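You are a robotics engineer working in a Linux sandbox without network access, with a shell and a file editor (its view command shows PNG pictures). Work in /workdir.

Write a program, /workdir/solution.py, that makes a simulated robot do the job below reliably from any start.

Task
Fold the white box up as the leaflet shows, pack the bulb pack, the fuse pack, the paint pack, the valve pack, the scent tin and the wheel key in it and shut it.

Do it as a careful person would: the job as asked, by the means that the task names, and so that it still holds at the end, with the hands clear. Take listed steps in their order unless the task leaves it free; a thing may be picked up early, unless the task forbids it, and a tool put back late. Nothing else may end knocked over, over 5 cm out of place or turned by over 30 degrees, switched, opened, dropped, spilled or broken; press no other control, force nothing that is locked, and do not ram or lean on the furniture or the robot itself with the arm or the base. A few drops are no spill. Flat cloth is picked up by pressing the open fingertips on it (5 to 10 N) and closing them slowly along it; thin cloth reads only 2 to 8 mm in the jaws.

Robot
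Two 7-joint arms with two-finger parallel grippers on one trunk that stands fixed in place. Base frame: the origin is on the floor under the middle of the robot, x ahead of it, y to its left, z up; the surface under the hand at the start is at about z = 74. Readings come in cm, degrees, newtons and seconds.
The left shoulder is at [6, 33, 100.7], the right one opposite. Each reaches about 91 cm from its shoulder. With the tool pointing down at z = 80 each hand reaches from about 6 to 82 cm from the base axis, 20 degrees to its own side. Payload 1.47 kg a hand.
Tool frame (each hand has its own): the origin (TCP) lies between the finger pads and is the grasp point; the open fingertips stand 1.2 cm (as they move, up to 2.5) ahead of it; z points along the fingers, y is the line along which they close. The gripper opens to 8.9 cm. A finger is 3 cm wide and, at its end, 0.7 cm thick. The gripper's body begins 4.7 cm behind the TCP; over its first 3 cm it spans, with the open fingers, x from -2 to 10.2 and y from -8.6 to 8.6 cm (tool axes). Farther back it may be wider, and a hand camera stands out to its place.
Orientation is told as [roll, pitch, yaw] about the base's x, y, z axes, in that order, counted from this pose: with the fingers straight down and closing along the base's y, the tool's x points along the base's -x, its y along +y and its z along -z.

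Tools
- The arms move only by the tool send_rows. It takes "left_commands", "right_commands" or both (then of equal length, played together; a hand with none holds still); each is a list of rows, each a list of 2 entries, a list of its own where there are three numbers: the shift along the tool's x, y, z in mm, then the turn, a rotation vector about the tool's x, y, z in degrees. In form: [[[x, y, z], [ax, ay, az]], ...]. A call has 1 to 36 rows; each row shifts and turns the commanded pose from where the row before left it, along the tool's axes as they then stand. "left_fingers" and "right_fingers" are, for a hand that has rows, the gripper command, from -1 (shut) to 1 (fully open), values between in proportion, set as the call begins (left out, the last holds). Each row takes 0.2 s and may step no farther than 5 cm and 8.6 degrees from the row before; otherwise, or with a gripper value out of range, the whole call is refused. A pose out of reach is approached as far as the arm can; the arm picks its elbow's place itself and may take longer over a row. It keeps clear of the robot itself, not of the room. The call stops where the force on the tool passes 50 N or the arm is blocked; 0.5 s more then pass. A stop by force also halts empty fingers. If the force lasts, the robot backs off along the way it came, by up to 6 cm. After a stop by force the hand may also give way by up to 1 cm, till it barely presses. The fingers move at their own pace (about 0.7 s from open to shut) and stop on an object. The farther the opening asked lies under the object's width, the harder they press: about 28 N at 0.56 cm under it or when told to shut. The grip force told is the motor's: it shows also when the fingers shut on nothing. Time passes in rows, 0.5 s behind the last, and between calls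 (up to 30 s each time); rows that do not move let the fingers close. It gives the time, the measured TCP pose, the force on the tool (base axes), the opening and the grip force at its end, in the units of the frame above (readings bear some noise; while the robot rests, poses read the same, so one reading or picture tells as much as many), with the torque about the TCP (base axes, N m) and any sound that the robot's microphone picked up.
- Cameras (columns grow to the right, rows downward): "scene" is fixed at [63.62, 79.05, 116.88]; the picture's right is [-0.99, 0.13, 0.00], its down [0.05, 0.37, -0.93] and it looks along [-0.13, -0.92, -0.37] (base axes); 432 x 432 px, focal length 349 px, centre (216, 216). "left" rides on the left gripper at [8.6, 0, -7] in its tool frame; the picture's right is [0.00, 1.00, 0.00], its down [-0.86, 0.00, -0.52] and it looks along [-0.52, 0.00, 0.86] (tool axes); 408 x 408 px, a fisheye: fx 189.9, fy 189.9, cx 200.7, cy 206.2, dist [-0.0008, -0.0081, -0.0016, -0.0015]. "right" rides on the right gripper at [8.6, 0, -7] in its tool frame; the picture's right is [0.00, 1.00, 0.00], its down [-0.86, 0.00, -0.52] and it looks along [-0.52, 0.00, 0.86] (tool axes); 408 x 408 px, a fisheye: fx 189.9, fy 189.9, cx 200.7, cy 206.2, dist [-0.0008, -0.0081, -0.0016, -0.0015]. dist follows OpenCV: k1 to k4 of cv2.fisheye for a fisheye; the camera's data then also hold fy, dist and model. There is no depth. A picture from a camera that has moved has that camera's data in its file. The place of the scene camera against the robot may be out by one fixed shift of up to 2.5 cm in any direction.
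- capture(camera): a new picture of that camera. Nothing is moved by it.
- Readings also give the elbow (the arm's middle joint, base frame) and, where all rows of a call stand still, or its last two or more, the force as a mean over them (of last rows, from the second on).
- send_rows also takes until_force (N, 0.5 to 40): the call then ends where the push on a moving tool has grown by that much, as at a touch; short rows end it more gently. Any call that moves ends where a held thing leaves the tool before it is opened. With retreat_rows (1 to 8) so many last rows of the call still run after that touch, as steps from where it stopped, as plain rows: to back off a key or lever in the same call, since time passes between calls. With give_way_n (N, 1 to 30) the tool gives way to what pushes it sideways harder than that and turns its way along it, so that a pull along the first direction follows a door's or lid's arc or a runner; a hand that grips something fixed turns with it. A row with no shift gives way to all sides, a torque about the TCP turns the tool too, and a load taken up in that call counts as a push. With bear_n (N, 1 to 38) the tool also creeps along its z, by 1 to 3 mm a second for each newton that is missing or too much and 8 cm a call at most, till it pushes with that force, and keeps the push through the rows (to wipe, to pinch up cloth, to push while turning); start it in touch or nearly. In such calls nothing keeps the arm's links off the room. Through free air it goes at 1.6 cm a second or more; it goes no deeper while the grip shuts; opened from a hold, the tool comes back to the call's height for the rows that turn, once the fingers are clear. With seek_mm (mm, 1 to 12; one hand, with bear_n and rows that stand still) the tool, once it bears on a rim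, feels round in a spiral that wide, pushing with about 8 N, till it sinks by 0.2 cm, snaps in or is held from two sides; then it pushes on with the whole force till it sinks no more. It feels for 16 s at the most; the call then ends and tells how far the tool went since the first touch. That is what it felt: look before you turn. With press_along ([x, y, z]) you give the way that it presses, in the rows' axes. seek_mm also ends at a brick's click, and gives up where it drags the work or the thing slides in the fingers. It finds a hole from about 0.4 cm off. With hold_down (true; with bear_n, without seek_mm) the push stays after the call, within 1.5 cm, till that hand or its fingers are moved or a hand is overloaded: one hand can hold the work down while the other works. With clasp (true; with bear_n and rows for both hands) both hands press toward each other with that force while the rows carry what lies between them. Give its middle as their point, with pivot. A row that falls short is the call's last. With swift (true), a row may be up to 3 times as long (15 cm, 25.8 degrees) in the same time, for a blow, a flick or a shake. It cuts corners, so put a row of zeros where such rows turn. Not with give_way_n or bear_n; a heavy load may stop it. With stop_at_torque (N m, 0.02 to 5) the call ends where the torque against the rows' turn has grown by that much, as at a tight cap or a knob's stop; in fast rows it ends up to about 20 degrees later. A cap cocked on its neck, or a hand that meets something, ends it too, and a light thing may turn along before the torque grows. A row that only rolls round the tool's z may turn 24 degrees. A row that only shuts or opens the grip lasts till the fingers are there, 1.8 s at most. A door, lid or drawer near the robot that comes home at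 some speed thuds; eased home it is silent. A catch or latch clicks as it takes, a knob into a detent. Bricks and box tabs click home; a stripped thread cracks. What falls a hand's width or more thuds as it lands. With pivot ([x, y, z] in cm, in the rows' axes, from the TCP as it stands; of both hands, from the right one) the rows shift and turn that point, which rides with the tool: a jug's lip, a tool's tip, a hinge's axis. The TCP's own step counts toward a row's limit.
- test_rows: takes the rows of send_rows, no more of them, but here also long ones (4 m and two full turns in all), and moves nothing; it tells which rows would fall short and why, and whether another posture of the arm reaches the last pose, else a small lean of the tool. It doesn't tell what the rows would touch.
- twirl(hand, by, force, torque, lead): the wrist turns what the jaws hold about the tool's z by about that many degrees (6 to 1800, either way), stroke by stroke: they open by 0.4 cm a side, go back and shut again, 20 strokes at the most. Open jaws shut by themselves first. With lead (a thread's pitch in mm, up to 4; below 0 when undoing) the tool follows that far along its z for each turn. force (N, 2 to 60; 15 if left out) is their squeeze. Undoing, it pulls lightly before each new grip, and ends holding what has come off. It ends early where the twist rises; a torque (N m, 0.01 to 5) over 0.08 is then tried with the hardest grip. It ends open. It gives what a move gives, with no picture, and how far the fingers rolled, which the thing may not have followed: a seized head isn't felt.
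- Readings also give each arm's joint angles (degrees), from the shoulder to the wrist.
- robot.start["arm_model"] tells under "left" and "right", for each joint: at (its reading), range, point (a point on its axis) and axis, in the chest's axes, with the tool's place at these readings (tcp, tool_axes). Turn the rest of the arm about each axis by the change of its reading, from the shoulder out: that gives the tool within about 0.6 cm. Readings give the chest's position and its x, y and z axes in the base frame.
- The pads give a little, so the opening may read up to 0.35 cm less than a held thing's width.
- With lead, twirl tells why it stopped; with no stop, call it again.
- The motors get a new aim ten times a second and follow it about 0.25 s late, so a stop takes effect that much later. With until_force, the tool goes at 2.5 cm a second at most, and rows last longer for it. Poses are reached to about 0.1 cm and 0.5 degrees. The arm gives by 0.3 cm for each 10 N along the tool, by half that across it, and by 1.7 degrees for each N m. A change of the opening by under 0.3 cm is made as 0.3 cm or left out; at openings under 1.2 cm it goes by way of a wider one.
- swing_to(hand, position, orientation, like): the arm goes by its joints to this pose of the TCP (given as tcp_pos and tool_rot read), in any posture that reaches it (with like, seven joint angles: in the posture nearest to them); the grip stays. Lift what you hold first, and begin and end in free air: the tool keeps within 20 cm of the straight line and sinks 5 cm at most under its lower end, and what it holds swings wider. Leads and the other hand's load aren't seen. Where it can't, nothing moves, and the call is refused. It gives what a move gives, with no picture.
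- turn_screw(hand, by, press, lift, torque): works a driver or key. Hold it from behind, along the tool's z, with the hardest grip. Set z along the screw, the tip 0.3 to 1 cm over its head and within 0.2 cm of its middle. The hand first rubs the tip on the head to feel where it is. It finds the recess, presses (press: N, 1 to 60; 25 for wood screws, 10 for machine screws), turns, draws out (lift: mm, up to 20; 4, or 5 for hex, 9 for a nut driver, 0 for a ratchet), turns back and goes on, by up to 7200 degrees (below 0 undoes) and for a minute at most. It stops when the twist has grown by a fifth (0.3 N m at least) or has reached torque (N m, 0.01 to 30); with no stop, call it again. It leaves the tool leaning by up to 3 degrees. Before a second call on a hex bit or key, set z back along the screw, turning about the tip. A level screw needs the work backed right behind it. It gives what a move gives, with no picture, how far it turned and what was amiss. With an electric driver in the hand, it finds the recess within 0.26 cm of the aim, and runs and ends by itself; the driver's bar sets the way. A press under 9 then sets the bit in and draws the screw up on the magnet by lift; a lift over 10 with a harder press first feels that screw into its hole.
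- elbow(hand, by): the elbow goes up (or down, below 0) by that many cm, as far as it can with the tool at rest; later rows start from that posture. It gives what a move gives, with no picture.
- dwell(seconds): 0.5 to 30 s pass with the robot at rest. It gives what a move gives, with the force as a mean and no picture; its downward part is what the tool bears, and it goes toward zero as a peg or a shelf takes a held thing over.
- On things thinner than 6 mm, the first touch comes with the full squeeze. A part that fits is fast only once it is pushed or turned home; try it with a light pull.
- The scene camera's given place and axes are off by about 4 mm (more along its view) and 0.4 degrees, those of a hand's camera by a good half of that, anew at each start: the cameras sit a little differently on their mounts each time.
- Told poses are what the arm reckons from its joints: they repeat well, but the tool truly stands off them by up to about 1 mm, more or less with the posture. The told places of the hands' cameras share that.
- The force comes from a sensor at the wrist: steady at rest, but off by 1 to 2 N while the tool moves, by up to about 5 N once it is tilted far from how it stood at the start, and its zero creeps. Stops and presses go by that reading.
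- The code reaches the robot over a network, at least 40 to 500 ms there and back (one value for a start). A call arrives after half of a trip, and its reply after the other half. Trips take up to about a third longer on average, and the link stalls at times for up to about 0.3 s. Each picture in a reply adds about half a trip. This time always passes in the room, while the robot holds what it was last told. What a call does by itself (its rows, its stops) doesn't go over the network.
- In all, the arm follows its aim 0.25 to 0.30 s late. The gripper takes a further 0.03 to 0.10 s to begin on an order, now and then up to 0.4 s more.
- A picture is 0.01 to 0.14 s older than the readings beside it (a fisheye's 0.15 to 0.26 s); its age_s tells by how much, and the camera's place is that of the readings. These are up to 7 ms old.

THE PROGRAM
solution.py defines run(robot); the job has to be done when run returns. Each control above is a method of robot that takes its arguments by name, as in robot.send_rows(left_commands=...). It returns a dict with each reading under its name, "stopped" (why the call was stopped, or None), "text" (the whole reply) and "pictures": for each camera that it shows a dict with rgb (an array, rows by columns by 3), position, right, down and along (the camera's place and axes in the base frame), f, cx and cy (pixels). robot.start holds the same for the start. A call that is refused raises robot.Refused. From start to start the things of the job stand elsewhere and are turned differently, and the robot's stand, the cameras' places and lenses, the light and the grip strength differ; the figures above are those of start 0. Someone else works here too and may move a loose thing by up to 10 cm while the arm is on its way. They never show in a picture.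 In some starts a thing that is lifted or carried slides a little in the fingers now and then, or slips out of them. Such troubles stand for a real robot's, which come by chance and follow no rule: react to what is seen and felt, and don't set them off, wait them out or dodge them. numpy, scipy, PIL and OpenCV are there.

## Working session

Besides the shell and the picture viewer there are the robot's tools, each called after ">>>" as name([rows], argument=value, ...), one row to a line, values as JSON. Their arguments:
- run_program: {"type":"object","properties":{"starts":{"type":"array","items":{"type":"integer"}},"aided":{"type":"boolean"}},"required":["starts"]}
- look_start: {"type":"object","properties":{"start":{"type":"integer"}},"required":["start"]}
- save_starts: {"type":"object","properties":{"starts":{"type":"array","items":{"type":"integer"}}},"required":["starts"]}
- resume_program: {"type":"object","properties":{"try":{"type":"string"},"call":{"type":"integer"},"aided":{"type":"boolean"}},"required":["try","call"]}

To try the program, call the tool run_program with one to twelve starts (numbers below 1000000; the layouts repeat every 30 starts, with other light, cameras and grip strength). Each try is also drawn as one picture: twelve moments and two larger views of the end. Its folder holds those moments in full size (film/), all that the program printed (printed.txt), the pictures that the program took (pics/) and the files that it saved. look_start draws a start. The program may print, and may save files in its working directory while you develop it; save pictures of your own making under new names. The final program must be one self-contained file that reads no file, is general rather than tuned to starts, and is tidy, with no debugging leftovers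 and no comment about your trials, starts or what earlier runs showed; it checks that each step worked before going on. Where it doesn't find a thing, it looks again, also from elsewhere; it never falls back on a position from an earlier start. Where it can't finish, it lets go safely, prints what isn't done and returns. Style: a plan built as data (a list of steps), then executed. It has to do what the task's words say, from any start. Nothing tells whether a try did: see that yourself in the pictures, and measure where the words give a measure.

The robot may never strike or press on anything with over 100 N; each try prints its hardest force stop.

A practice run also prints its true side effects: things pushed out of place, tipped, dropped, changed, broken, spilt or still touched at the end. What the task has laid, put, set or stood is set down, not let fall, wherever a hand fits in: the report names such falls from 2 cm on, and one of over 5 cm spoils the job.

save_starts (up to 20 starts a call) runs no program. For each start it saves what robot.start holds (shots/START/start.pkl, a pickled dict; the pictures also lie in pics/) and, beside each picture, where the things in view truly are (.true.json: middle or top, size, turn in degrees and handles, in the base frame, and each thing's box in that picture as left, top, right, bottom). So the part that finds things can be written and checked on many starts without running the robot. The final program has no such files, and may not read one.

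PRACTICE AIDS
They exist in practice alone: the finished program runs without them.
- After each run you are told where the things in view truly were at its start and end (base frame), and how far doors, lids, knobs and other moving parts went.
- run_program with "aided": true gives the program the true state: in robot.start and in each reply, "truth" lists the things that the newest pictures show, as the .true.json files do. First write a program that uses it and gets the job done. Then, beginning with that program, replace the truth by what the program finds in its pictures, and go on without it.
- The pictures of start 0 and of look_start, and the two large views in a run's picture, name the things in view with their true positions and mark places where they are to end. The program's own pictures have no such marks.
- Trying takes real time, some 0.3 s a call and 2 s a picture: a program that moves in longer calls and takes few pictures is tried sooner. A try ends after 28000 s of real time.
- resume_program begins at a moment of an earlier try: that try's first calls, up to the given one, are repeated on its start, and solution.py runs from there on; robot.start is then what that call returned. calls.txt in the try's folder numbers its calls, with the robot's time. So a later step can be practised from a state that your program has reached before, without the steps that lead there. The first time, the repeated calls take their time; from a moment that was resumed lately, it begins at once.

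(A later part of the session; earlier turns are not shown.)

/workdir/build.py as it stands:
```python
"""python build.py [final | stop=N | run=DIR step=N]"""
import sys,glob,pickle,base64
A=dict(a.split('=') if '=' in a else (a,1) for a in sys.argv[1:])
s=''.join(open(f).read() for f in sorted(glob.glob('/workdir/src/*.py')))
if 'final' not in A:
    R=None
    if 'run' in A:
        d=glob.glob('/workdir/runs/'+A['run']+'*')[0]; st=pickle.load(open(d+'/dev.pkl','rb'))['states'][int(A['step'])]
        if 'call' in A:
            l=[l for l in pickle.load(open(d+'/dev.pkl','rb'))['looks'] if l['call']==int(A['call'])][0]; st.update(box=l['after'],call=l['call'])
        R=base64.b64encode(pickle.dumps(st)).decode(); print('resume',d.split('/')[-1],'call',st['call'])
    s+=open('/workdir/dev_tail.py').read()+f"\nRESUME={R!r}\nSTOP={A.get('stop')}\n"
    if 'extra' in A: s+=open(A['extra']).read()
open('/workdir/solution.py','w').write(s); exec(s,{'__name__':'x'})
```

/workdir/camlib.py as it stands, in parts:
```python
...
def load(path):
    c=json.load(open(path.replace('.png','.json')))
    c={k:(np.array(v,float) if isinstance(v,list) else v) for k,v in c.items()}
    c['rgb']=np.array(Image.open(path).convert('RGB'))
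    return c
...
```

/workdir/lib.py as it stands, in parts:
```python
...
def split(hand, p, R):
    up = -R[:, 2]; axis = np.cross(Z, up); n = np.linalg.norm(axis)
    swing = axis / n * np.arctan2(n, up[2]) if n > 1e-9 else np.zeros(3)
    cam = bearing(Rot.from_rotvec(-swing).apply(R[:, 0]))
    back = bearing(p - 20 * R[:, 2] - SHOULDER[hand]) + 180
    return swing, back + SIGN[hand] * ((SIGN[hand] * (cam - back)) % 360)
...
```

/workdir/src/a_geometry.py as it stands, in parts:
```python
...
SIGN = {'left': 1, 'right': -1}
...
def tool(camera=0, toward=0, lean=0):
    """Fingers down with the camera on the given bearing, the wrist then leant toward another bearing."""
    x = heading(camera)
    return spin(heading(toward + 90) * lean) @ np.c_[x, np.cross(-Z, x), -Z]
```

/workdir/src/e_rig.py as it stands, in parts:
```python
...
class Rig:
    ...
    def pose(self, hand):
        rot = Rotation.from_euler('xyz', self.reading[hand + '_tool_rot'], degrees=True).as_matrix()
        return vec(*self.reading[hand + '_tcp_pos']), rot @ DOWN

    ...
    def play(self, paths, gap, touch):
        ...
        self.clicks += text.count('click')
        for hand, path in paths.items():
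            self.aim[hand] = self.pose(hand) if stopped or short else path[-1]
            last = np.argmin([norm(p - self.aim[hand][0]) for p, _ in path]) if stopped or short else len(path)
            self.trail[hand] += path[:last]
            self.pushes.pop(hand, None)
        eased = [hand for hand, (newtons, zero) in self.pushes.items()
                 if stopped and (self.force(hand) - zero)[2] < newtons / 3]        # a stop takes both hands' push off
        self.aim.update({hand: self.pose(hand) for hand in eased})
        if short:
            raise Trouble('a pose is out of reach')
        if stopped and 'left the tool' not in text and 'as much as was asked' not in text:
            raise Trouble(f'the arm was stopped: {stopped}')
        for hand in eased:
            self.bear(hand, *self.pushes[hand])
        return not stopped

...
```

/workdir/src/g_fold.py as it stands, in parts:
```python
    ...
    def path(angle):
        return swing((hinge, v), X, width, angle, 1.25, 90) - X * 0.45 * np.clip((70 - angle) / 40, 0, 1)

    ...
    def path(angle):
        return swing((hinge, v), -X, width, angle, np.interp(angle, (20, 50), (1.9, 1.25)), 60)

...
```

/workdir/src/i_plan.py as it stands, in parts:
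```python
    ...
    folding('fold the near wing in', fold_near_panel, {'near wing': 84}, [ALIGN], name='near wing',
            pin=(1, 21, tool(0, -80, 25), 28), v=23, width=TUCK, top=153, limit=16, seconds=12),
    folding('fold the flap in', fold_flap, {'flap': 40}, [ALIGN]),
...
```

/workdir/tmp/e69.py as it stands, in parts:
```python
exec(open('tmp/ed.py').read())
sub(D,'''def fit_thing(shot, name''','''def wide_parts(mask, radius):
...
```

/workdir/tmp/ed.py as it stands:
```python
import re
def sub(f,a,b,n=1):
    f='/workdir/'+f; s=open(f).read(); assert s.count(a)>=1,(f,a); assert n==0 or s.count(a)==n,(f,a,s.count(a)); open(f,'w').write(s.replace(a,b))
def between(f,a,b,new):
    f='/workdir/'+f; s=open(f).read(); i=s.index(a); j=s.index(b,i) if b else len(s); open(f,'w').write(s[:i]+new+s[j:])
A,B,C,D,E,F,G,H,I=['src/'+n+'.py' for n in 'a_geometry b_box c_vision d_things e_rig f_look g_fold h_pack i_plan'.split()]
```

```bash
cd /workdir; for s in 84 86 87 88; do echo $s; grep -v capture runs/076_start$s/log.txt | tail -20 | head -13 | cut -c1-130; done; grep "^524" runs/076_start86/log.txt | cut -c100-400; echo; sed -n 325,343p runs/076_start85/log.txt | sed 's/F\[[^]]*\]//g' | cut -c1-260
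```

```text
84
500 t=1198 l* p[52.95, -2.83, 80.83] F[-1.8, 5.7, 9.5] g7.06/5.5 | r p[52.84, -17.67, 81.83] F[0.7, -2.9, -0.9] g0.0/21.7  ## send
501 t=1200 l* p[52.95, -2.85, 80.78] F[-1.2, 4.7, 10.6] g7.09/5.8 | r p[52.83, -17.7, 81.82] F[0.8, -3.2, -0.8] g0.0/21.7  ## send
502 t=1201 l* p[52.95, -2.9, 80.68] F[-3.7, 7.4, 12.5] g7.13/6.7 | r p[52.81, -17.82, 81.74] F[0.8, -4.5, -1.0] g0.0/21.5  ## send
503 t=1202 l* p[52.98, -2.89, 80.59] F[-3.0, 6.7, 13.1] g7.16/8.0 | r p[52.82, -17.85, 81.71] F[0.1, -5.2, -0.5] g0.0/22.1  ## sen
504 t=1204 l p[52.97, -3.02, 80.12] F[0.5, 2.7, 5.8] g7.06/3.5 | r* p[52.69, -25.89, 87.73] F[0.3, 0.2, -0.8] g0.0/22.7  ## send_r
505 t=1206 l* p[52.95, -3.07, 80.32] F[1.0, 0.4, 5.5] g6.91/1.5 | r p[52.74, -25.89, 87.71] F[0.6, 0.3, -0.7] g0.0/23.2  ## send_r
506 t=1207 l* p[52.96, -3.09, 80.06] F[0.5, 1.4, 5.7] g6.98/3.4 | r p[52.74, -25.89, 87.72] F[0.7, 0.3, -0.8] g0.0/22.5  ## send_r
507 t=1208 l* p[52.96, -3.07, 79.77] F[0.6, 2.1, 5.7] g7.06/3.4 | r p[52.74, -25.89, 87.71] F[0.6, 0.2, -0.7] g0.0/22.3  ## send_r
508 t=1209 l* p[52.96, -3.05, 79.64] F[0.5, 2.1, 6.4] g7.09/4.2 | r p[52.73, -25.89, 87.72] F[0.7, 0.3, -0.8] g0.0/22.8  ## send_r
509 t=1210 l* p[52.96, -3.05, 79.5] F[-1.0, 3.0, 8.9] g7.16/4.3 | r p[52.73, -25.89, 87.72] F[0.7, 0.3, -0.8] g0.0/23.2  ## send_r
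510 t=1216 l p[52.97, -3.07, 79.5] F[-0.9, 2.6, 8.5] g7.16/5.2 | r p[52.73, -25.89, 87.72] F[0.7, 0.1, -0.8] g0.0/22.6  ## dwell l
511 t=1218 l* p[52.87, -2.96, 87.18] F[0.3, -0.6, -0.3] g6.73/0.0 | r p[52.79, -25.86, 87.69] F[0.9, 0.2, -0.4] g0.0/22.6 stopped 
512 t=1222 l* p[48.27, 17.83, 99.97] F[-0.4, -0.1, -0.4] g0.0/20.4 | r* p[47.28, -11.27, 90.97] F[0.8, 0.1, -0.6] g0.0/22.9  ## se
86
518 t=1174 l p[53.08, -2.59, 81.34] F[-0.2, 1.2, 0.9] g6.79/0.0 | r* p[52.96, -20.47, 84.06] F[-0.3, 0.4, 0.2] g0.0/22.2  ## send_
519 t=1177 l p[53.08, -2.59, 81.47] F[-0.8, 1.4, 3.5] g6.88/1.0 | r* p[52.95, -17.55, 81.76] F[-0.6, -2.7, -0.1] g0.0/22.2  ## sen
520 t=1179 l* p[53.13, -2.98, 81.01] F[-2.6, 2.1, 7.0] g6.96/3.3 | r p[52.93, -17.55, 81.71] F[-0.5, -2.7, -0.1] g0.0/22.3  ## sen
521 t=1180 l* p[53.12, -2.95, 80.72] F[-0.6, 1.9, 5.6] g6.91/2.9 | r p[52.94, -17.52, 81.76] F[-0.7, -2.5, 0.1] g0.0/21.7  ## send
522 t=1182 l* p[53.13, -2.99, 80.57] F[-0.6, 1.2, 6.0] g6.91/3.1 | r p[52.95, -17.56, 81.75] F[-0.4, -2.8, -1.3] g0.0/22.5  ## sen
523 t=1183 l* p[53.14, -3.07, 80.46] F[-1.2, 1.9, 6.9] g6.96/3.0 | r p[52.95, -17.57, 81.74] F[-0.3, -3.0, -0.1] g0.0/22.0  ## sen
524 t=1185 l p[53.14, -2.91, 80.32] F[0.3, 0.9, 1.6] g6.84/0.2 | r* p[52.98, -22.69, 83.38] F[-0.3, 0.0, -0.1] g0.0/21.3 stopped i
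525 t=1186 l* p[53.12, -2.98, 80.55] F[-0.3, 0.8, 2.5] g6.84/0.7 | r p[52.97, -22.68, 83.37] F[-0.3, 0.0, -0.1] g0.0/22.1  ## send
526 t=1187 l* p[53.11, -2.99, 80.35] F[-0.8, 0.6, 3.5] g6.84/1.5 | r p[52.97, -22.68, 83.38] F[-0.4, -0.1, -0.1] g0.0/22.4  ## sen
527 t=1188 l* p[53.13, -3.04, 80.07] F[-0.3, -0.3, 3.3] g6.84/1.2 | r p[52.97, -22.68, 83.38] F[-0.4, 0.1, -0.2] g0.0/21.8  ## sen
528 t=1190 l* p[53.12, -3.07, 79.78] F[0.3, -1.1, 2.7] g6.84/1.0 | r p[52.97, -22.69, 83.37] F[-0.6, 0.0, -0.1] g0.0/21.9  ## send
529 t=1191 l* p[53.12, -2.97, 79.5] F[0.0, -0.8, 3.0] g6.84/1.4 | r p[52.97, -22.68, 83.37] F[-0.6, -0.1, 0.0] g0.0/22.4  ## send_
530 t=1196 l p[53.13, -2.98, 79.5] F[-0.1, -0.3, 2.4] g6.84/0.8 | r p[52.97, -22.68, 83.37] F[-0.4, 0.1, -0.1] g0.0/22.0  ## dwell
87
484 t=1230 l p[52.71, -2.42, 81.24] F[-1.1, 2.2, 2.7] g6.84/0.4 | r* p[52.8, -18.35, 81.37] F[-0.3, -0.2, -0.9] g0.0/17.4  ## send
485 t=1236 l p[52.73, -2.45, 81.2] F[-0.3, 1.2, 1.5] g6.84/0.5 | r* p[52.89, -20.49, 84.07] F[-0.4, 0.1, -0.1] g0.0/17.9  ## send_
486 t=1240 l p[52.73, -2.43, 81.33] F[-1.1, 2.3, 4.0] g6.87/1.5 | r* p[52.83, -17.58, 81.77] F[0.4, -2.6, -0.1] g0.0/17.5  ## send
487 t=1242 l* p[52.79, -2.75, 80.6] F[-0.5, 1.8, 4.2] g6.87/1.6 | r p[52.79, -17.57, 81.76] F[-0.2, -2.4, -1.1] g0.0/17.2  ## send
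488 t=1244 l* p[52.78, -2.81, 80.49] F[-1.8, 2.1, 4.8] g6.93/2.0 | r p[52.8, -17.58, 81.75] F[0.3, -2.6, -0.2] g0.0/16.9  ## send_
489 t=1245 l* p[52.76, -2.82, 80.33] F[-0.2, 2.3, 5.0] g6.93/1.3 | r p[52.79, -17.59, 81.74] F[-0.2, -2.8, -0.3] g0.0/17.0  ## sen
490 t=1248 l p[52.76, -2.8, 80.25] F[0.4, 2.0, 3.3] g6.87/1.6 | r* p[52.75, -25.45, 87.79] F[0.0, 0.1, -0.3] g0.0/17.2  ## send_ro
491 t=1249 l* p[52.75, -2.85, 80.25] F[0.5, 1.9, 2.9] g6.84/0.8 | r p[52.75, -25.47, 87.78] F[0.0, 0.2, 0.1] g0.0/18.0  ## send_ro
492 t=1250 l* p[52.73, -2.96, 79.87] F[0.8, 1.7, 2.9] g6.84/0.3 | r p[52.75, -25.47, 87.78] F[0.0, 0.2, -0.3] g0.0/17.2  ## send_r
493 t=1252 l* p[52.73, -2.85, 79.54] F[0.0, 1.8, 2.4] g6.84/1.1 | r p[52.75, -25.47, 87.78] F[0.2, 0.2, -0.1] g0.0/17.8  ## send_r
494 t=1253 l* p[52.75, -2.93, 79.41] F[-0.5, 1.6, 3.8] g6.87/1.3 | r p[52.75, -25.47, 87.78] F[0.3, 0.1, -0.1] g0.0/17.6  ## send_
495 t=1254 l* p[52.75, -2.93, 79.21] F[-0.7, 1.9, 4.2] g6.87/0.9 | r p[52.75, -25.47, 87.79] F[0.2, 0.2, -0.1] g0.0/16.8  ## send_
496 t=1260 l p[52.76, -2.93, 79.21] F[-0.6, 1.8, 4.4] g6.87/1.0 | r p[52.75, -25.47, 87.79] F[0.4, 0.3, -0.2] g0.0/17.7  ## dwell 
88
512 t=1174 l* p[52.87, -2.64, 81.24] F[-1.7, 2.4, 4.8] g6.88/1.9 | r p[53.0, -18.56, 80.9] F[0.9, -1.6, 13.9] g0.0/22.5  ## send_r
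513 t=1177 l p[52.86, -2.64, 81.3] F[-2.7, 3.0, 6.4] g6.96/3.6 | r* p[52.99, -18.57, 81.32] F[0.0, -4.3, -1.1] g0.0/22.9  ## send_
514 t=1178 l p[52.92, -2.52, 80.99] F[-0.6, 1.6, 0.6] g6.8/0.4 | r* p[52.93, -25.37, 83.32] F[-0.5, -1.7, 0.4] g0.0/22.8 stopped i
515 t=1185 l p[52.9, -2.48, 81.2] F[-1.8, 2.2, 3.4] g6.88/2.0 | r* p[52.92, -17.45, 81.83] F[0.3, -4.1, 0.5] g0.0/22.3  ## send_ro
516 t=1187 l* p[52.96, -2.8, 80.55] F[-2.4, 2.2, 4.3] g6.92/2.3 | r p[52.91, -17.5, 81.78] F[-0.4, -4.0, 0.5] g0.0/22.0  ## send_r
517 t=1188 l* p[52.95, -2.78, 80.39] F[-1.8, 2.8, 5.0] g6.92/2.0 | r p[52.92, -17.52, 81.78] F[-0.6, -4.4, 0.5] g0.0/21.9  ## send
518 t=1190 l p[52.95, -2.78, 80.29] F[-0.9, 2.4, 3.4] g6.88/1.7 | r* p[52.82, -25.46, 87.79] F[-0.5, -1.6, 0.5] g0.0/22.8  ## send
519 t=1191 l* p[52.9, -2.89, 80.09] F[-1.3, 1.4, 2.3] g6.84/0.9 | r p[52.87, -25.43, 87.77] F[-0.6, -1.5, 0.4] g0.0/22.4  ## send_
520 t=1192 l* p[52.88, -2.88, 79.74] F[-0.5, 1.3, 1.2] g6.84/0.3 | r p[52.87, -25.43, 87.77] F[-0.5, -1.3, 0.3] g0.0/22.6  ## send
521 t=1194 l* p[52.93, -2.99, 79.52] F[-0.9, 1.4, 2.9] g6.84/0.7 | r p[52.86, -25.43, 87.77] F[-0.6, -1.5, 0.4] g0.0/22.7  ## send
522 t=1195 l* p[52.91, -2.96, 79.37] F[0.3, 0.6, 2.8] g6.84/1.8 | r p[52.87, -25.43, 87.77] F[-0.6, -1.5, 0.3] g0.0/23.1  ## send_
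523 t=1196 l* p[52.93, -3.06, 79.29] F[-2.2, 1.5, 5.8] g6.92/2.9 | r p[52.86, -25.43, 87.78] F[-0.6, -1.4, 0.3] g0.0/22.6  ## send
524 t=1202 l p[52.94, -3.06, 79.29] F[-1.9, 1.4, 5.7] g6.92/2.4 | r p[52.86, -25.43, 87.78] F[-0.5, -1.4, 0.3] g0.0/22.5  ## dwell
 0.0, -0.1] g0.0/21.3 stopped in row 3 (left hand): the held thing left the tool; the commanded pose is now the measured one ## send_rows lJ[34, 29, -1, 110, 40, 33, 0] E[22, 23, 124]  rJ[26, 13, -14, 125, 5, 43, 99] E[17, -29, 128]

291 capture {'camera': 'left'}
292 capture {'camera': 'right'}
293 t=657 l* p[52.71, 13.71, 77.08]  g0.0/22.4 | r p[36.18, 13.98, 76.81]  g0.0/22.0  ## send_rows lJ[14, 23, 6, 124, 14, 30, 6] E[22, 29, 126]  rJ[52, 27, 3, 127, -10, 4, 126] E[17, -19, 124]
294 t=662 l* p[47.97, 13.84, 79.19]  g0.0/21.8 | r p[36.18, 13.98, 76.81]  g0.0/21.9  ## send_rows lJ[14, 14, 8, 134, 16, 29, 7] E[18, 29, 128]  rJ[52, 27, 3, 127, -10, 4, 126] E[17, -19, 124]
295 t=663 l* p[47.65, 13.83, 78.99]  g0.0/22.2 | r p[36.18, 13.98, 76.81]  g0.0/21.8  ## send_rows lJ[14, 14, 8, 134, 16, 29, 7] E[17, 29, 128]  rJ[52, 27, 3, 127, -10, 4, 126] E[17, -19, 124]
296 t=664 l* p[47.39, 13.83, 78.72]  g0.0/21.4 | r p[36.18, 13.98, 76.81]  g0.0/21.2  ## send_rows lJ[14, 14, 8, 135, 16, 28, 7] E[17, 29, 128]  rJ[52, 27, 3, 127, -10, 4, 126] E[17, -19, 124]
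297 t=665 l* p[47.09, 13.84, 78.46]  g0.0/21.8 | r p[36.18, 13.98, 76.81]  g0.0/22.2  ## send_rows lJ[14, 14, 8, 136, 16, 28, 6] E[18, 29, 128]  rJ[52, 27, 3, 127, -10, 4, 126] E[17, -19, 124]
298 t=666 l* p[46.81, 13.84, 78.08]  g0.0/21.0 | r p[36.18, 13.98, 76.81]  g0.0/21.7  ## send_rows lJ[14, 14, 8, 136, 17, 27, 6] E[18, 29, 128]  rJ[52, 27, 3, 127, -10, 4, 126] E[17, -19, 124]
299 t=666 l* p[46.69, 13.84, 77.82]  g0.0/21.4 | r p[36.18, 13.98, 76.81]  g0.0/21.2  ## send_rows lJ[14, 14, 8, 136, 17, 27, 6] E[18, 29, 128]  rJ[52, 27, 3, 127, -10, 4, 126] E[17, -19, 124]
300 t=679 l p[46.68, 13.84, 77.78]  g0.0/21.3 | r p[36.18, 13.98, 76.81]  g0.0/22.1  ## dwell lJ[14, 14, 8, 136, 17, 27, 6] E[18, 29, 128]  rJ[52, 27, 3, 127, -10, 4, 126] E[17, -19, 124]
301 t=682 l* p[51.89, 13.81, 86.49]  g0.0/20.8 | r p[36.18, 13.98, 76.81]  g0.0/21.6  ## send_rows lJ[14, 11, 6, 123, 12, 44, 9] E[16, 30, 128]  rJ[52, 27, 3, 127, -10, 4, 126] E[17, -19, 124]
302 t=684 l p[51.91, 13.8, 86.44]  g0.0/21.5 | r* p[36.08, 13.84, 84.7]  g0.0/22.4  ## send_rows lJ[14, 11, 6, 123, 12, 44, 9] E[16, 30, 128]  rJ[49, 15, 8, 128, -6, 15, 123] E[14, -23, 128]
303 t=688 l* p[33.35, 19.37, 99.94]  g0.0/21.9 | r* p[31.77, -9.98, 90.99]  g0.0/22.2  ## send_rows lJ[15, -34, 9, 142, 6, 72, 20] E[-6, 35, 128]  rJ[40, -20, 2, 147, 1, 53, 42] E[2, -36, 130]
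304 capture {'camera': 'right'}
305 capture {'camera': 'left'}
[11 c305 t688] fold the far wing in ag0.65 (6.0 -8.2 449.1) fW=94
--- 12 fold the near wing in #0
306 t=693 l* p[19.31, 15.35, 85.38]  g0.0/21.5 | r p[31.75, -9.98, 90.98]  g0.0/22.0  ## send_rows lJ[102, -64, -29, 181, -60, 72, 114] E[14, 56, 118]  rJ[40, -20, 2, 147, 1, 53, 42] E[2, -36, 130]
307 t=696 l p[19.37, 15.39, 85.43]  g0.0/21.2 | r* p[37.28, 12.09, 82.98]  g0.0/21.5  ## send_rows lJ[102, -65, -29, 181, -60, 72, 113] E[14, 56, 117]  rJ[44, 18, 9, 123, 37, 26, 20] E[16, -23, 127]
```

View /workdir/runs/076_start86/film.png

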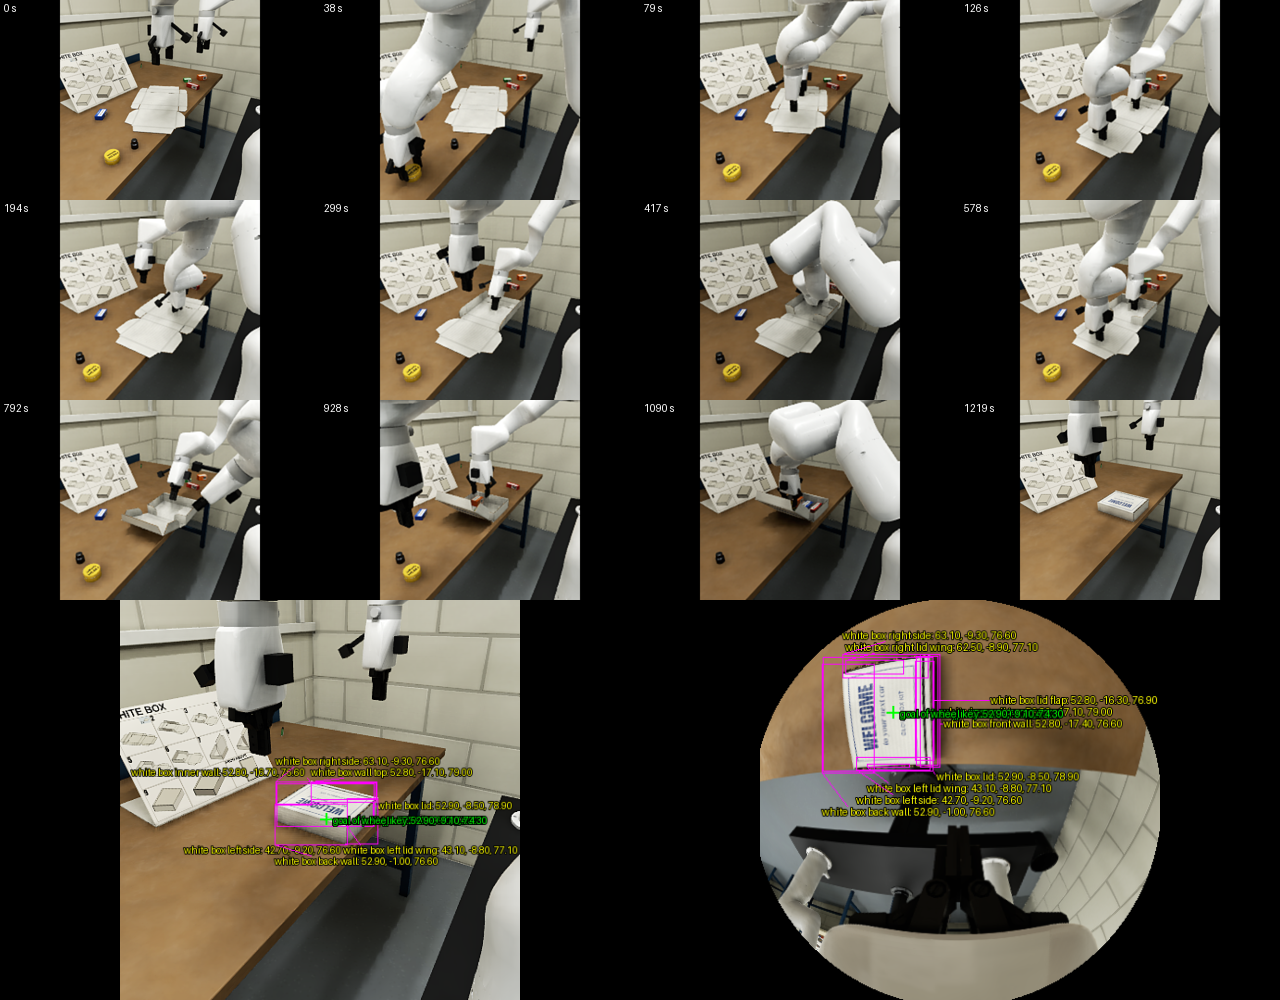

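```bash
cd /workdir; for d in runs/07[246]*; do e=$(grep -A1 -- "--- 12 fold the near wing in" $d/log.txt | grep send_rows | sed 's/F\[[^]]*\]//g' | awk '{print}' | grep -o "[lr]\* p\[[^]]*\]\|[lr]J\[[^]]*\]" | tr '\n' ' '); x=$(echo $e | grep -o "p\[[0-9.]*" | head -1 | cut -c3-); if (( $(echo "$x < 21" | bc) )); then echo $(basename $d) $e; fi; done; echo; sed -n 360,385p runs/076_start85/log.txt | sed 's/F\[[^]]*\]//g; s/g0.0[^ ]*//g' | cut -c1-230; python - <<'E'
import pickle
s=pickle.load(open('/workdir/shots/0/start.pkl','rb')) if __import__('os').path.exists('/workdir/shots/0/start.pkl') else None
print([j['range'] for j in s['arm_model']['left']['joints']] if s and 'joints' in s['arm_model']['left'] else (s['arm_model']['left'] if s else None))
E
```

```text
322 capture {'camera': 'right'}
323 capture {'camera': 'left'}
324 t=729 l* p[33.85, 15.03, 100.05]   | r* p[32.51, -6.6, 90.93]    ## send_rows lJ[12, -30, 18, 138, 9, 71, 48] E[-4, 34, 129]  rJ[33, -14, 12, 141, 4, 53, 68] E[4, -33, 130]
325 capture {'camera': 'right'}
326 capture {'camera': 'left'}
327 t=730 l* p[33.84, 15.1, 105.03]   | r p[32.5, -6.6, 90.93]    ## send_rows lJ[12, -31, 16, 130, 8, 79, 48] E[-5, 34, 129]  rJ[33, -14, 12, 141, 4, 53, 68] E[4, -33, 130]
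328 t=732 l p[46.08, 22.04, 105.01]   | r p[32.52, -6.6, 90.93]    ## swing_to lJ[14, -12, 1, 116, 0, 76, 15] E[5, 33, 130]  rJ[33, -14, 12, 141, 4, 53, 68] E[4, -33, 130]
[12 c328 t732] fold the near wing i ag0.69 (6.0 -8.3 449.0) nW=8
--- 12 fold the near wing in #1
329 t=739 l* p[19.28, 15.0, 85.4]   | r p[32.51, -6.62, 90.93]    ## send_rows lJ[92, -58, -17, 181, -51, 63, 108] E[8, 55, 120]  rJ[33, -14, 12, 142, 4, 53, 68] E[4, -33, 130]
330 t=742 l p[19.26, 15.02, 85.42]   | r* p[37.34, 12.08, 83.05]    ## send_rows lJ[92, -58, -17, 181, -51, 63, 108] E[8, 55, 120]  rJ[35, 19, 17, 124, 33, 25, 24] E[17, -24, 127]
331 t=748 l p[19.25, 15.02, 85.43]   | r* p[37.37, 12.23, 76.78]   stopped in row 25 (right hand): the force on the tool changed by as much as was asked; the commanded pose now lies on the row's line, as far along as the tool got 
332 t=749 l p[19.24, 15.01, 85.43]   | r* p[37.33, 12.18, 76.59]    ## send_rows lJ[92, -58, -17, 181, -51, 63, 108] E[8, 55, 120]  rJ[35, 28, 20, 124, 40, 14, 14] E[20, -21, 124]
333 t=751 l p[19.23, 15.01, 85.44]   | r* p[37.31, 12.16, 76.56]    ## send_rows lJ[92, -58, -17, 181, -51, 63, 108] E[8, 55, 120]  rJ[34, 28, 20, 124, 41, 13, 13] E[20, -21, 124]
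334 capture {'camera': 'left'}
335 capture {'camera': 'right'}
336 t=754 l* p[21.36, 15.08, 73.4]   | r p[37.31, 12.16, 76.56]    ## send_rows lJ[136, -33, -85, 175, -106, 56, 146] E[21, 40, 126]  rJ[34, 28, 20, 124, 41, 13, 13] E[20, -21, 124]
337 t=758 l* p[26.46, 14.92, 77.92]   | r p[37.31, 12.16, 76.56]    ## send_rows lJ[111, -43, -71, 174, -100, 58, 124] E[17, 49, 123]  rJ[34, 28, 21, 124, 41, 13, 13] E[20, -21, 124]
338 t=760 l* p[26.85, 14.92, 77.68]   | r p[37.31, 12.16, 76.56]    ## send_rows lJ[112, -42, -72, 174, -101, 57, 124] E[18, 48, 123]  rJ[34, 28, 21, 124, 41, 13, 13] E[20, -21, 124]
339 t=760 l* p[27.19, 14.9, 77.4]   | r p[37.31, 12.16, 76.56]    ## send_rows lJ[112, -41, -74, 173, -102, 56, 125] E[18, 48, 124]  rJ[34, 28, 21, 124, 41, 13, 13] E[20, -21, 124]
340 t=762 l* p[27.43, 14.92, 77.14]   | r p[37.31, 12.16, 76.56]    ## send_rows lJ[113, -41, -75, 173, -104, 56, 126] E[18, 48, 124]  rJ[34, 28, 21, 124, 41, 13, 13] E[20, -21, 124]
341 t=762 l* p[27.58, 14.86, 76.93]   | r p[37.31, 12.16, 76.56]    ## send_rows lJ[114, -40, -77, 172, -104, 55, 126] E[18, 47, 124]  rJ[34, 28, 21, 124, 41, 13, 13] E[20, -21, 124]
342 t=763 l* p[27.59, 14.85, 76.9]   | r p[37.31, 12.16, 76.56]    ## send_rows lJ[114, -40, -77, 172, -104, 55, 126] E[18, 47, 124]  rJ[34, 28, 21, 124, 41, 13, 13] E[20, -21, 124]
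343 t=784 l p[27.61, 14.84, 76.9]   | r p[37.33, 12.15, 76.56]    ## dwell lJ[114, -40, -77, 172, -104, 55, 126] E[18, 47, 124]  rJ[34, 28, 20, 124, 41, 13, 13] E[20, -21, 124]
344 t=787 l* p[22.76, 14.92, 85.23]   | r p[37.33, 12.15, 76.56]    ## send_rows lJ[105, -65, -43, 178, -73, 75, 112] E[16, 56, 117]  rJ[34, 28, 21, 124, 41, 13, 13] E[20, -21, 124]
345 t=788 l p[22.82, 15.02, 85.25]   | r* p[37.22, 12.04, 84.5]    ## send_rows lJ[105, -65, -43, 178, -72, 76, 112] E[16, 56, 117]  rJ[36, 16, 17, 126, 35, 24, 22] E[16, -24, 128]
{'at': [28.75, -3.49, 2.56, 109.13, 0.14, 74.29, -148.79], 'range': [[-175.0, 175.0], [-116.0, 118.0], [-175.0, 175.0], [-3.0, 181.0], [-175.0, 175.0], [-95.0, 178.0], [-175.0, 175.0]], 'point': [[6.0, 33.0, 0.0], [6.0, 33.0, 0.0], [4.44, 33.86, 29.25], [8.91, 31.13, 29.57], [38.88, 12.91, 27.79], [38.88, 12.91, 27.79], [45.39, 8.97, 18.1]], 'axis': [[0.0, 0.0, -1.0], [0.481, 0.8767, 0.0], [0.0534, -0.0293, -0.9981], [0.5197, 0.8544, 0.0027], [-0.8231, 0.4998, 0.2696], [0.5191, 0.8547, 0.0004], [-0.0012, 0.0002, 1.0]], 'slides': [False, False, False, False, False, False, False], 'tcp': [45.4, 8.96, 3.12], 'tool_axes': [[-1.0, 0.0011, -0.0012], [0.0011, 1.0, -0.0002], [0.0012, -0.0002, -1.0]]}bash: bc: command not found
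bash: bc: command not found
bash: bc: command not found
bash: bc: command not found
bash: bc: command not found
bash: bc: command not found
bash: bc: command not found
bash: bc: command not found
bash: bc: command not found
bash: bc: command not found
bash: bc: command not found
bash: bc: command not found
bash: bc: command not found
bash: bc: command not found
bash: bc: command not found
bash: bc: command not found
bash: bc: command not found
bash: bc: command not found
bash: bc: command not found
bash: bc: command not found
bash: bc: command not found
bash: bc: command not found
bash: bc: command not found
bash: bc: command not found
bash: bc: command not found
bash: bc: command not found
bash: bc: command not found
bash: bc: command not found
bash: bc: command not found
bash: bc: command not found
bash: bc: command not found
bash: bc: command not found
bash: bc: command not found
bash: bc: command not found
bash: bc: command not found
bash: bc: command not found
```

```bash
cd /workdir; cat > tmp/nw.py <<'E'
import glob,re,sys
for d in sorted(glob.glob('runs/0[67]*')):
    try: L=open(d+'/log.txt').read().split('\n')
    except: continue
    for i,l in enumerate(L):
        if re.match(r'--- \d+ (fold the near wing|fold the near side)',l) and i+1<len(L):
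            m=re.search(r'([lr])\* p\[([\d.]+), ([-\d.]+)',L[i+1])
            if m and float(m[2])<22.5 and 'wing' in l:
                h=m[1]; Js=[]
                for k in L[i+1:i+14]:
                    if h+'* ' in k: Js.append(re.search(h+r'J(\[[^]]*\])',k)[1].replace(' ',''))
                print(d[5:],l[-14:],h,m[2],m[3],*Js[:3],'TROUBLE' if any('TROUBLE' in k for k in L[i:i+14]) else '')
E
python tmp/nw.py; grep -l "out of reach" runs/0[67]*/notes.txt | while read f; do echo $f $(grep -h "out of reach, app" $f | cut -c1-170); done
```

```text
072_start55 ear wing in #0 l 18.94 14.78 [111,-62,-34,179,-63,76,121] [124,-9,-65,173,-100,34,155] [104,-31,-61,174,-96,46,129] 
074_start74 ear wing in #0 r 18.89 -14.76 [111,-61,-34,179,-63,76,121] [124,-7,-65,172,-101,33,156] [104,-30,-61,174,-97,46,129] 
076_start79 ear wing in #0 l 19.05 14.72 [110,-61,-34,178,-63,76,120] [124,-9,-66,173,-100,34,154] [105,-31,-62,173,-96,46,128] 
076_start85 ear wing in #0 l 19.31 15.35 [102,-64,-29,181,-60,72,114] [128,-81,-66,181,-90,99,128] [134,-86,-46,175,-70,108,125] TROUBLE
076_start85 ear wing in #1 l 19.28 15.0 [92,-58,-17,181,-51,63,108] [136,-33,-85,175,-106,56,146] [111,-43,-71,174,-100,58,124] 
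runs/061_start36/notes.txt !! 15 left hand out of reach, approached as far as the arm can: row 13 (row 13: the arm is stretched; short by 2.9 cm and 8.0 degrees) !! 21 left hand out of reach, approached as far as the arm can: row 13 (row 13: the arm is stretched; short by 2.6 cm and 7.0 degrees) !! 27 left hand out of reach, approached as far as the arm can: row 13 (row 13: the arm is stretched; short by 2.9 cm and 8.0 degrees) !! 35 left hand out of reach, approached as far as the arm can: row 13 (row 13: the arm is stretched; short by 3.1 cm and 7.0 degrees) !! 41 left hand out of reach, approached as far as the arm can: row 13 (row 13: the arm is stretched; short by 2.9 cm and 7.0 degrees) !! 130 left hand out of reach, approached as far as the arm can: row 11 (row 11: the arm would meet the other arm; short by 0.8 cm and 2.0 degrees) !! 136 left hand out of reach, approached as far as the arm can: row 11 (row 11: the arm would meet the other arm; short by 1.5 cm and 5.0 degrees) !! 142 left hand out of reach, approached as far as the arm can: row 11 (row 11: the arm would meet the other arm; short by 1.4 cm and 4.0 degrees) !! 148 left hand out of reach, approached as far as the arm can: row 11 (row 11: the arm would meet the other arm; short by 1.5 cm and 5.0 degrees) !! 156 left hand out of reach, approached as far as the arm can: row 11 (row 11: the arm would meet the other arm; short by 0.7 cm and 2.0 degrees)
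runs/076_start85/notes.txt !! 313 left hand out of reach, approached as far as the arm can: row 2 (row 2: the arm would meet the robot's body; short by 2.6 cm and 0.0 degrees)
```

```bash
cd /workdir; python - <<'E'
exec(open('tmp/ed.py').read())
sub(I,"pin=(1, 21, tool(0, -80, 25), 28), v=23,","pin=(1, 19.5, tool(0, -80, 25), 28), v=21.5,",1)
sub(E,"self.aim.update({hand: self.pose(hand) for hand in eased})","self.aim.update({hand: self.pose(hand) for hand in SIGN if hand in eased or f'({hand} hand)' in text})",1)
E
grep -h -o "([lr][a-z]* hand)[^#]*" runs/076*/log.txt | cut -c1-70 | sort | uniq -c | sort -rn | head; python build.py run=076_start85 step=12 stop=14
```

```text
    198 (right hand): the force on the tool changed by as much as was asked; t
    176 (left hand): the force on the tool changed by as much as was asked; th
     26 (right hand): the held thing left the tool; the commanded pose is now 
     13 (left hand): the held thing left the tool; the commanded pose is now t
resume 076_start85 call 305
```

>>> resume_program(try="076_start85", call=305, aided=true)

```text
start 85: the program ran to its end; ended at 780 s after 38 calls; force stops 0; side effects: none; picture: runs/077_start85/film.png
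truly, at the start (base frame, cm): white box middle [47.1, -13.7, 74.1], turned -12.0 degrees; bulb pack middle [64.1, -32.3, 75.7], turned -18.0 degrees; white box inside top [47.2, -13.5, 74.3], turned -12.0 degrees; fuse pack middle [54.4, -49.5, 75.0], turned 3.0 degrees; paint pack middle [47.4, -41.1, 75.3], turned -8.0 degrees; valve pack middle [51.1, 29.0, 75.1], turned 118.0 degrees; scent tin middle [64.8, 34.2, 75.3], turned 32.0 degrees; wheel key middle [39.1, 28.7, 75.8], turned -97.0 degrees; white box wall top middle [44.3, -26.7, 74.1], turned to -0.0 degrees (shut 90.0, open 0.0); white box inner wall middle [43.7, -29.3, 74.1], turned to -0.0 degrees (shut 90.0, open 0.0); white box front wall middle [44.9, -24.0, 74.1], turned to -0.0 degrees (shut 90.0, open 0.0); white box right front ear middle [57.1, -26.8, 74.1], turned to -0.0 degrees (shut 90.0, open 0.0); white box left front ear middle [32.6, -21.5, 74.1], turned to -0.0 degrees (shut 90.0, open 0.0); white box right side middle [59.4, -16.3, 74.1], turned to 0.0 degrees (shut 90.0, open 0.0); white box left lid wing middle [40.3, 9.3, 74.1], turned to 0.0 degrees (shut 90.0, open 0.0); white box left side middle [34.8, -11.0, 74.1], turned to 0.0 degrees (shut 90.0, open 0.0)
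truly, at the end (base frame, cm): white box middle [37.7, -8.7, 74.1], turned 0.0 degrees; bulb pack middle [64.1, -32.3, 75.7], turned -18.0 degrees; white box inside top [37.7, -8.5, 74.3], turned 0.0 degrees; fuse pack middle [54.4, -49.5, 75.0], turned 3.0 degrees; paint pack middle [47.4, -41.1, 75.3], turned -8.0 degrees; valve pack middle [54.0, 38.4, 75.1], turned 97.0 degrees; scent tin middle [64.8, 34.2, 75.3], turned 32.0 degrees; wheel key middle [39.1, 36.5, 75.8], turned -77.0 degrees; white box wall top middle [37.7, -16.5, 78.9], turned to 91.3 degrees (shut 90.0, open 0.0); white box left side middle [27.5, -8.7, 76.6], turned to 89.4 degrees (shut 90.0, open 0.0); white box inner wall middle [37.7, -16.1, 76.6], turned to 87.9 degrees (shut 90.0, open 0.0); white box front wall middle [37.7, -16.8, 76.6], turned to 89.4 degrees (shut 90.0, open 0.0); white box left back ear middle [30.2, -0.5, 76.6], turned to 82.2 degrees (shut 90.0, open 0.0); white box right front ear middle [45.0, -16.5, 76.6], turned to 89.6 degrees (shut 90.0, open 0.0); white box back wall middle [37.7, 1.9, 74.2], turned to 0.6 degrees (shut 90.0, open 0.0); white box right side middle [47.9, -8.6, 76.6], turned to 89.4 degrees (shut 90.0, open 0.0)
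truly, parts that move: white box wall top turns from 90 (shut) to 0 (open) degrees: -0 at the start, -0 to 98.5 on the way, 91.3 at the end; white box inner wall turns from 90 (shut) to 0 (open) degrees: -0 at the start, -0 to 109.2 on the way, 87.9 at the end; white box front wall turns from 90 (shut) to 0 (open) degrees: -0 at the start, -0 to 92.3 on the way, 89.4 at the end; white box right front ear turns from 90 (shut) to 0 (open) degrees: -0 at the start, -11.8 to 141 on the way, 89.6 at the end; white box left front ear turns from 90 (shut) to 0 (open) degrees: -0 at the start, -7.2 to 135.7 on the way, 89.6 at the end; white box right side turns from 90 (shut) to 0 (open) degrees: 0 at the start, 0 to 140.2 on the way, 89.4 at the end; white box left lid wing turns from 90 (shut) to 0 (open) degrees: 0 at the start, 0 to 150.4 on the way, 89.9 at the end; white box left side turns from 90 (shut) to 0 (open) degrees: 0 at the start, 0 to 138 on the way, 89.4 at the end
ALL DONE t=779 troubles 0
```

```bash
cd /workdir; cat runs/077*/notes.txt; sed 's/F\[[^]]*\]//g; s/g0.0[^ ]*//g' runs/077*/log.txt | grep -v capture | head -14 | cut -c1-200; python build.py final; python -m pyflakes solution.py 2>/dev/null; awk 'length>120' solution.py | wc -l; wc solution.py; grep -n -i "truth\|pickle\|open(\|start [0-9]\|trial run\|debug" solution.py; md5sum solution.py
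```

```text
[12 c21 t739] fold the near wing i ag0.64 (6.0 -8.3 449.0) FW=90/89 WT=90/91 IW=90/88 fS=90/89 fFE=90/90 fBE=81 fW=94 nS=90/89 nFE=90/90 nBE=79/82 nW=87
[13 c38 t779] fold the flap in ag0.63 (6.6 -8.7 450.2) FL=55
ALL DONE
--- 12 fold the near wing in #0
1 t=692 l* p[19.38, 13.61, 85.33]   | r p[31.76, -9.95, 91.0]    ## send_rows lJ[112, -58, -36, 176, -64, 73, 120] E[17, 53, 120]  rJ[40, -20, 2, 147, 1, 53, 42] E[2, -36, 130]
2 t=695 l p[19.42, 13.61, 85.37]   | r* p[37.33, 10.72, 82.96]    ## send_rows lJ[111, -58, -36, 176, -64, 73, 120] E[17, 53, 120]  rJ[44, 17, 8, 125, 39, 26, 18] E[15, -23, 127]
3 t=701 l p[19.42, 13.6, 85.37]   | r* p[37.38, 10.87, 76.8]   stopped in row 25 (right hand): the force on the tool changed by as much as was asked; the commanded pose now lies on the row's line, as 
4 t=702 l p[19.4, 13.6, 85.38]   | r* p[37.35, 10.83, 76.62]    ## send_rows lJ[111, -58, -36, 176, -64, 73, 120] E[17, 53, 120]  rJ[40, 26, 13, 125, 47, 17, 7] E[19, -21, 125]
5 t=703 l p[19.39, 13.59, 85.38]   | r* p[37.33, 10.81, 76.58]    ## send_rows lJ[111, -58, -36, 176, -64, 73, 120] E[17, 53, 120]  rJ[39, 26, 14, 125, 48, 16, 6] E[19, -21, 125]
8 t=706 l* p[21.59, 13.59, 73.43]   | r p[37.33, 10.81, 76.58]    ## send_rows lJ[125, -6, -66, 171, -100, 31, 154] E[10, 31, 130]  rJ[39, 26, 14, 125, 48, 16, 6] E[19, -21, 125]
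9 t=711 l* p[26.68, 13.57, 77.82]   | r p[37.33, 10.81, 76.58]    ## send_rows lJ[108, -28, -63, 171, -96, 44, 129] E[14, 43, 128]  rJ[39, 26, 14, 125, 48, 16, 6] E[19, -21, 125]
10 t=712 l* p[27.0, 13.58, 77.63]   | r p[37.33, 10.81, 76.58]    ## send_rows lJ[109, -27, -64, 171, -97, 44, 130] E[14, 42, 128]  rJ[39, 26, 14, 125, 48, 16, 6] E[19, -21, 125]
11 t=713 l* p[27.29, 13.57, 77.36]   | r p[37.33, 10.81, 76.58]    ## send_rows lJ[110, -25, -66, 170, -98, 42, 130] E[14, 41, 128]  rJ[39, 26, 14, 125, 48, 16, 6] E[19, -21, 125]
12 t=714 l* p[27.56, 13.52, 77.13]   | r p[37.33, 10.81, 76.58]    ## send_rows lJ[111, -24, -67, 170, -99, 41, 131] E[14, 41, 128]  rJ[39, 26, 14, 125, 48, 16, 6] E[19, -21, 125]
13 t=714 l* p[27.72, 13.51, 76.96]   | r p[37.33, 10.81, 76.58]    ## send_rows lJ[111, -23, -68, 169, -99, 40, 132] E[14, 40, 128]  rJ[39, 26, 14, 125, 48, 16, 6] E[19, -21, 125]
14 t=727 l p[27.73, 13.5, 76.96]   | r p[37.34, 10.81, 76.58]    ## dwell lJ[111, -23, -68, 169, -99, 40, 132] E[14, 40, 128]  rJ[39, 26, 14, 125, 48, 16, 6] E[19, -21, 125]
15 t=730 l* p[22.98, 13.63, 85.24]   | r p[37.34, 10.81, 76.58]    ## send_rows lJ[102, -55, -39, 176, -70, 67, 114] E[14, 54, 121]  rJ[39, 26, 14, 125, 48, 16, 6] E[19, -21, 125]
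0
 1707 10668 82155 solution.py
079d56b92e12050262d43ebc25fa5528  solution.py
```

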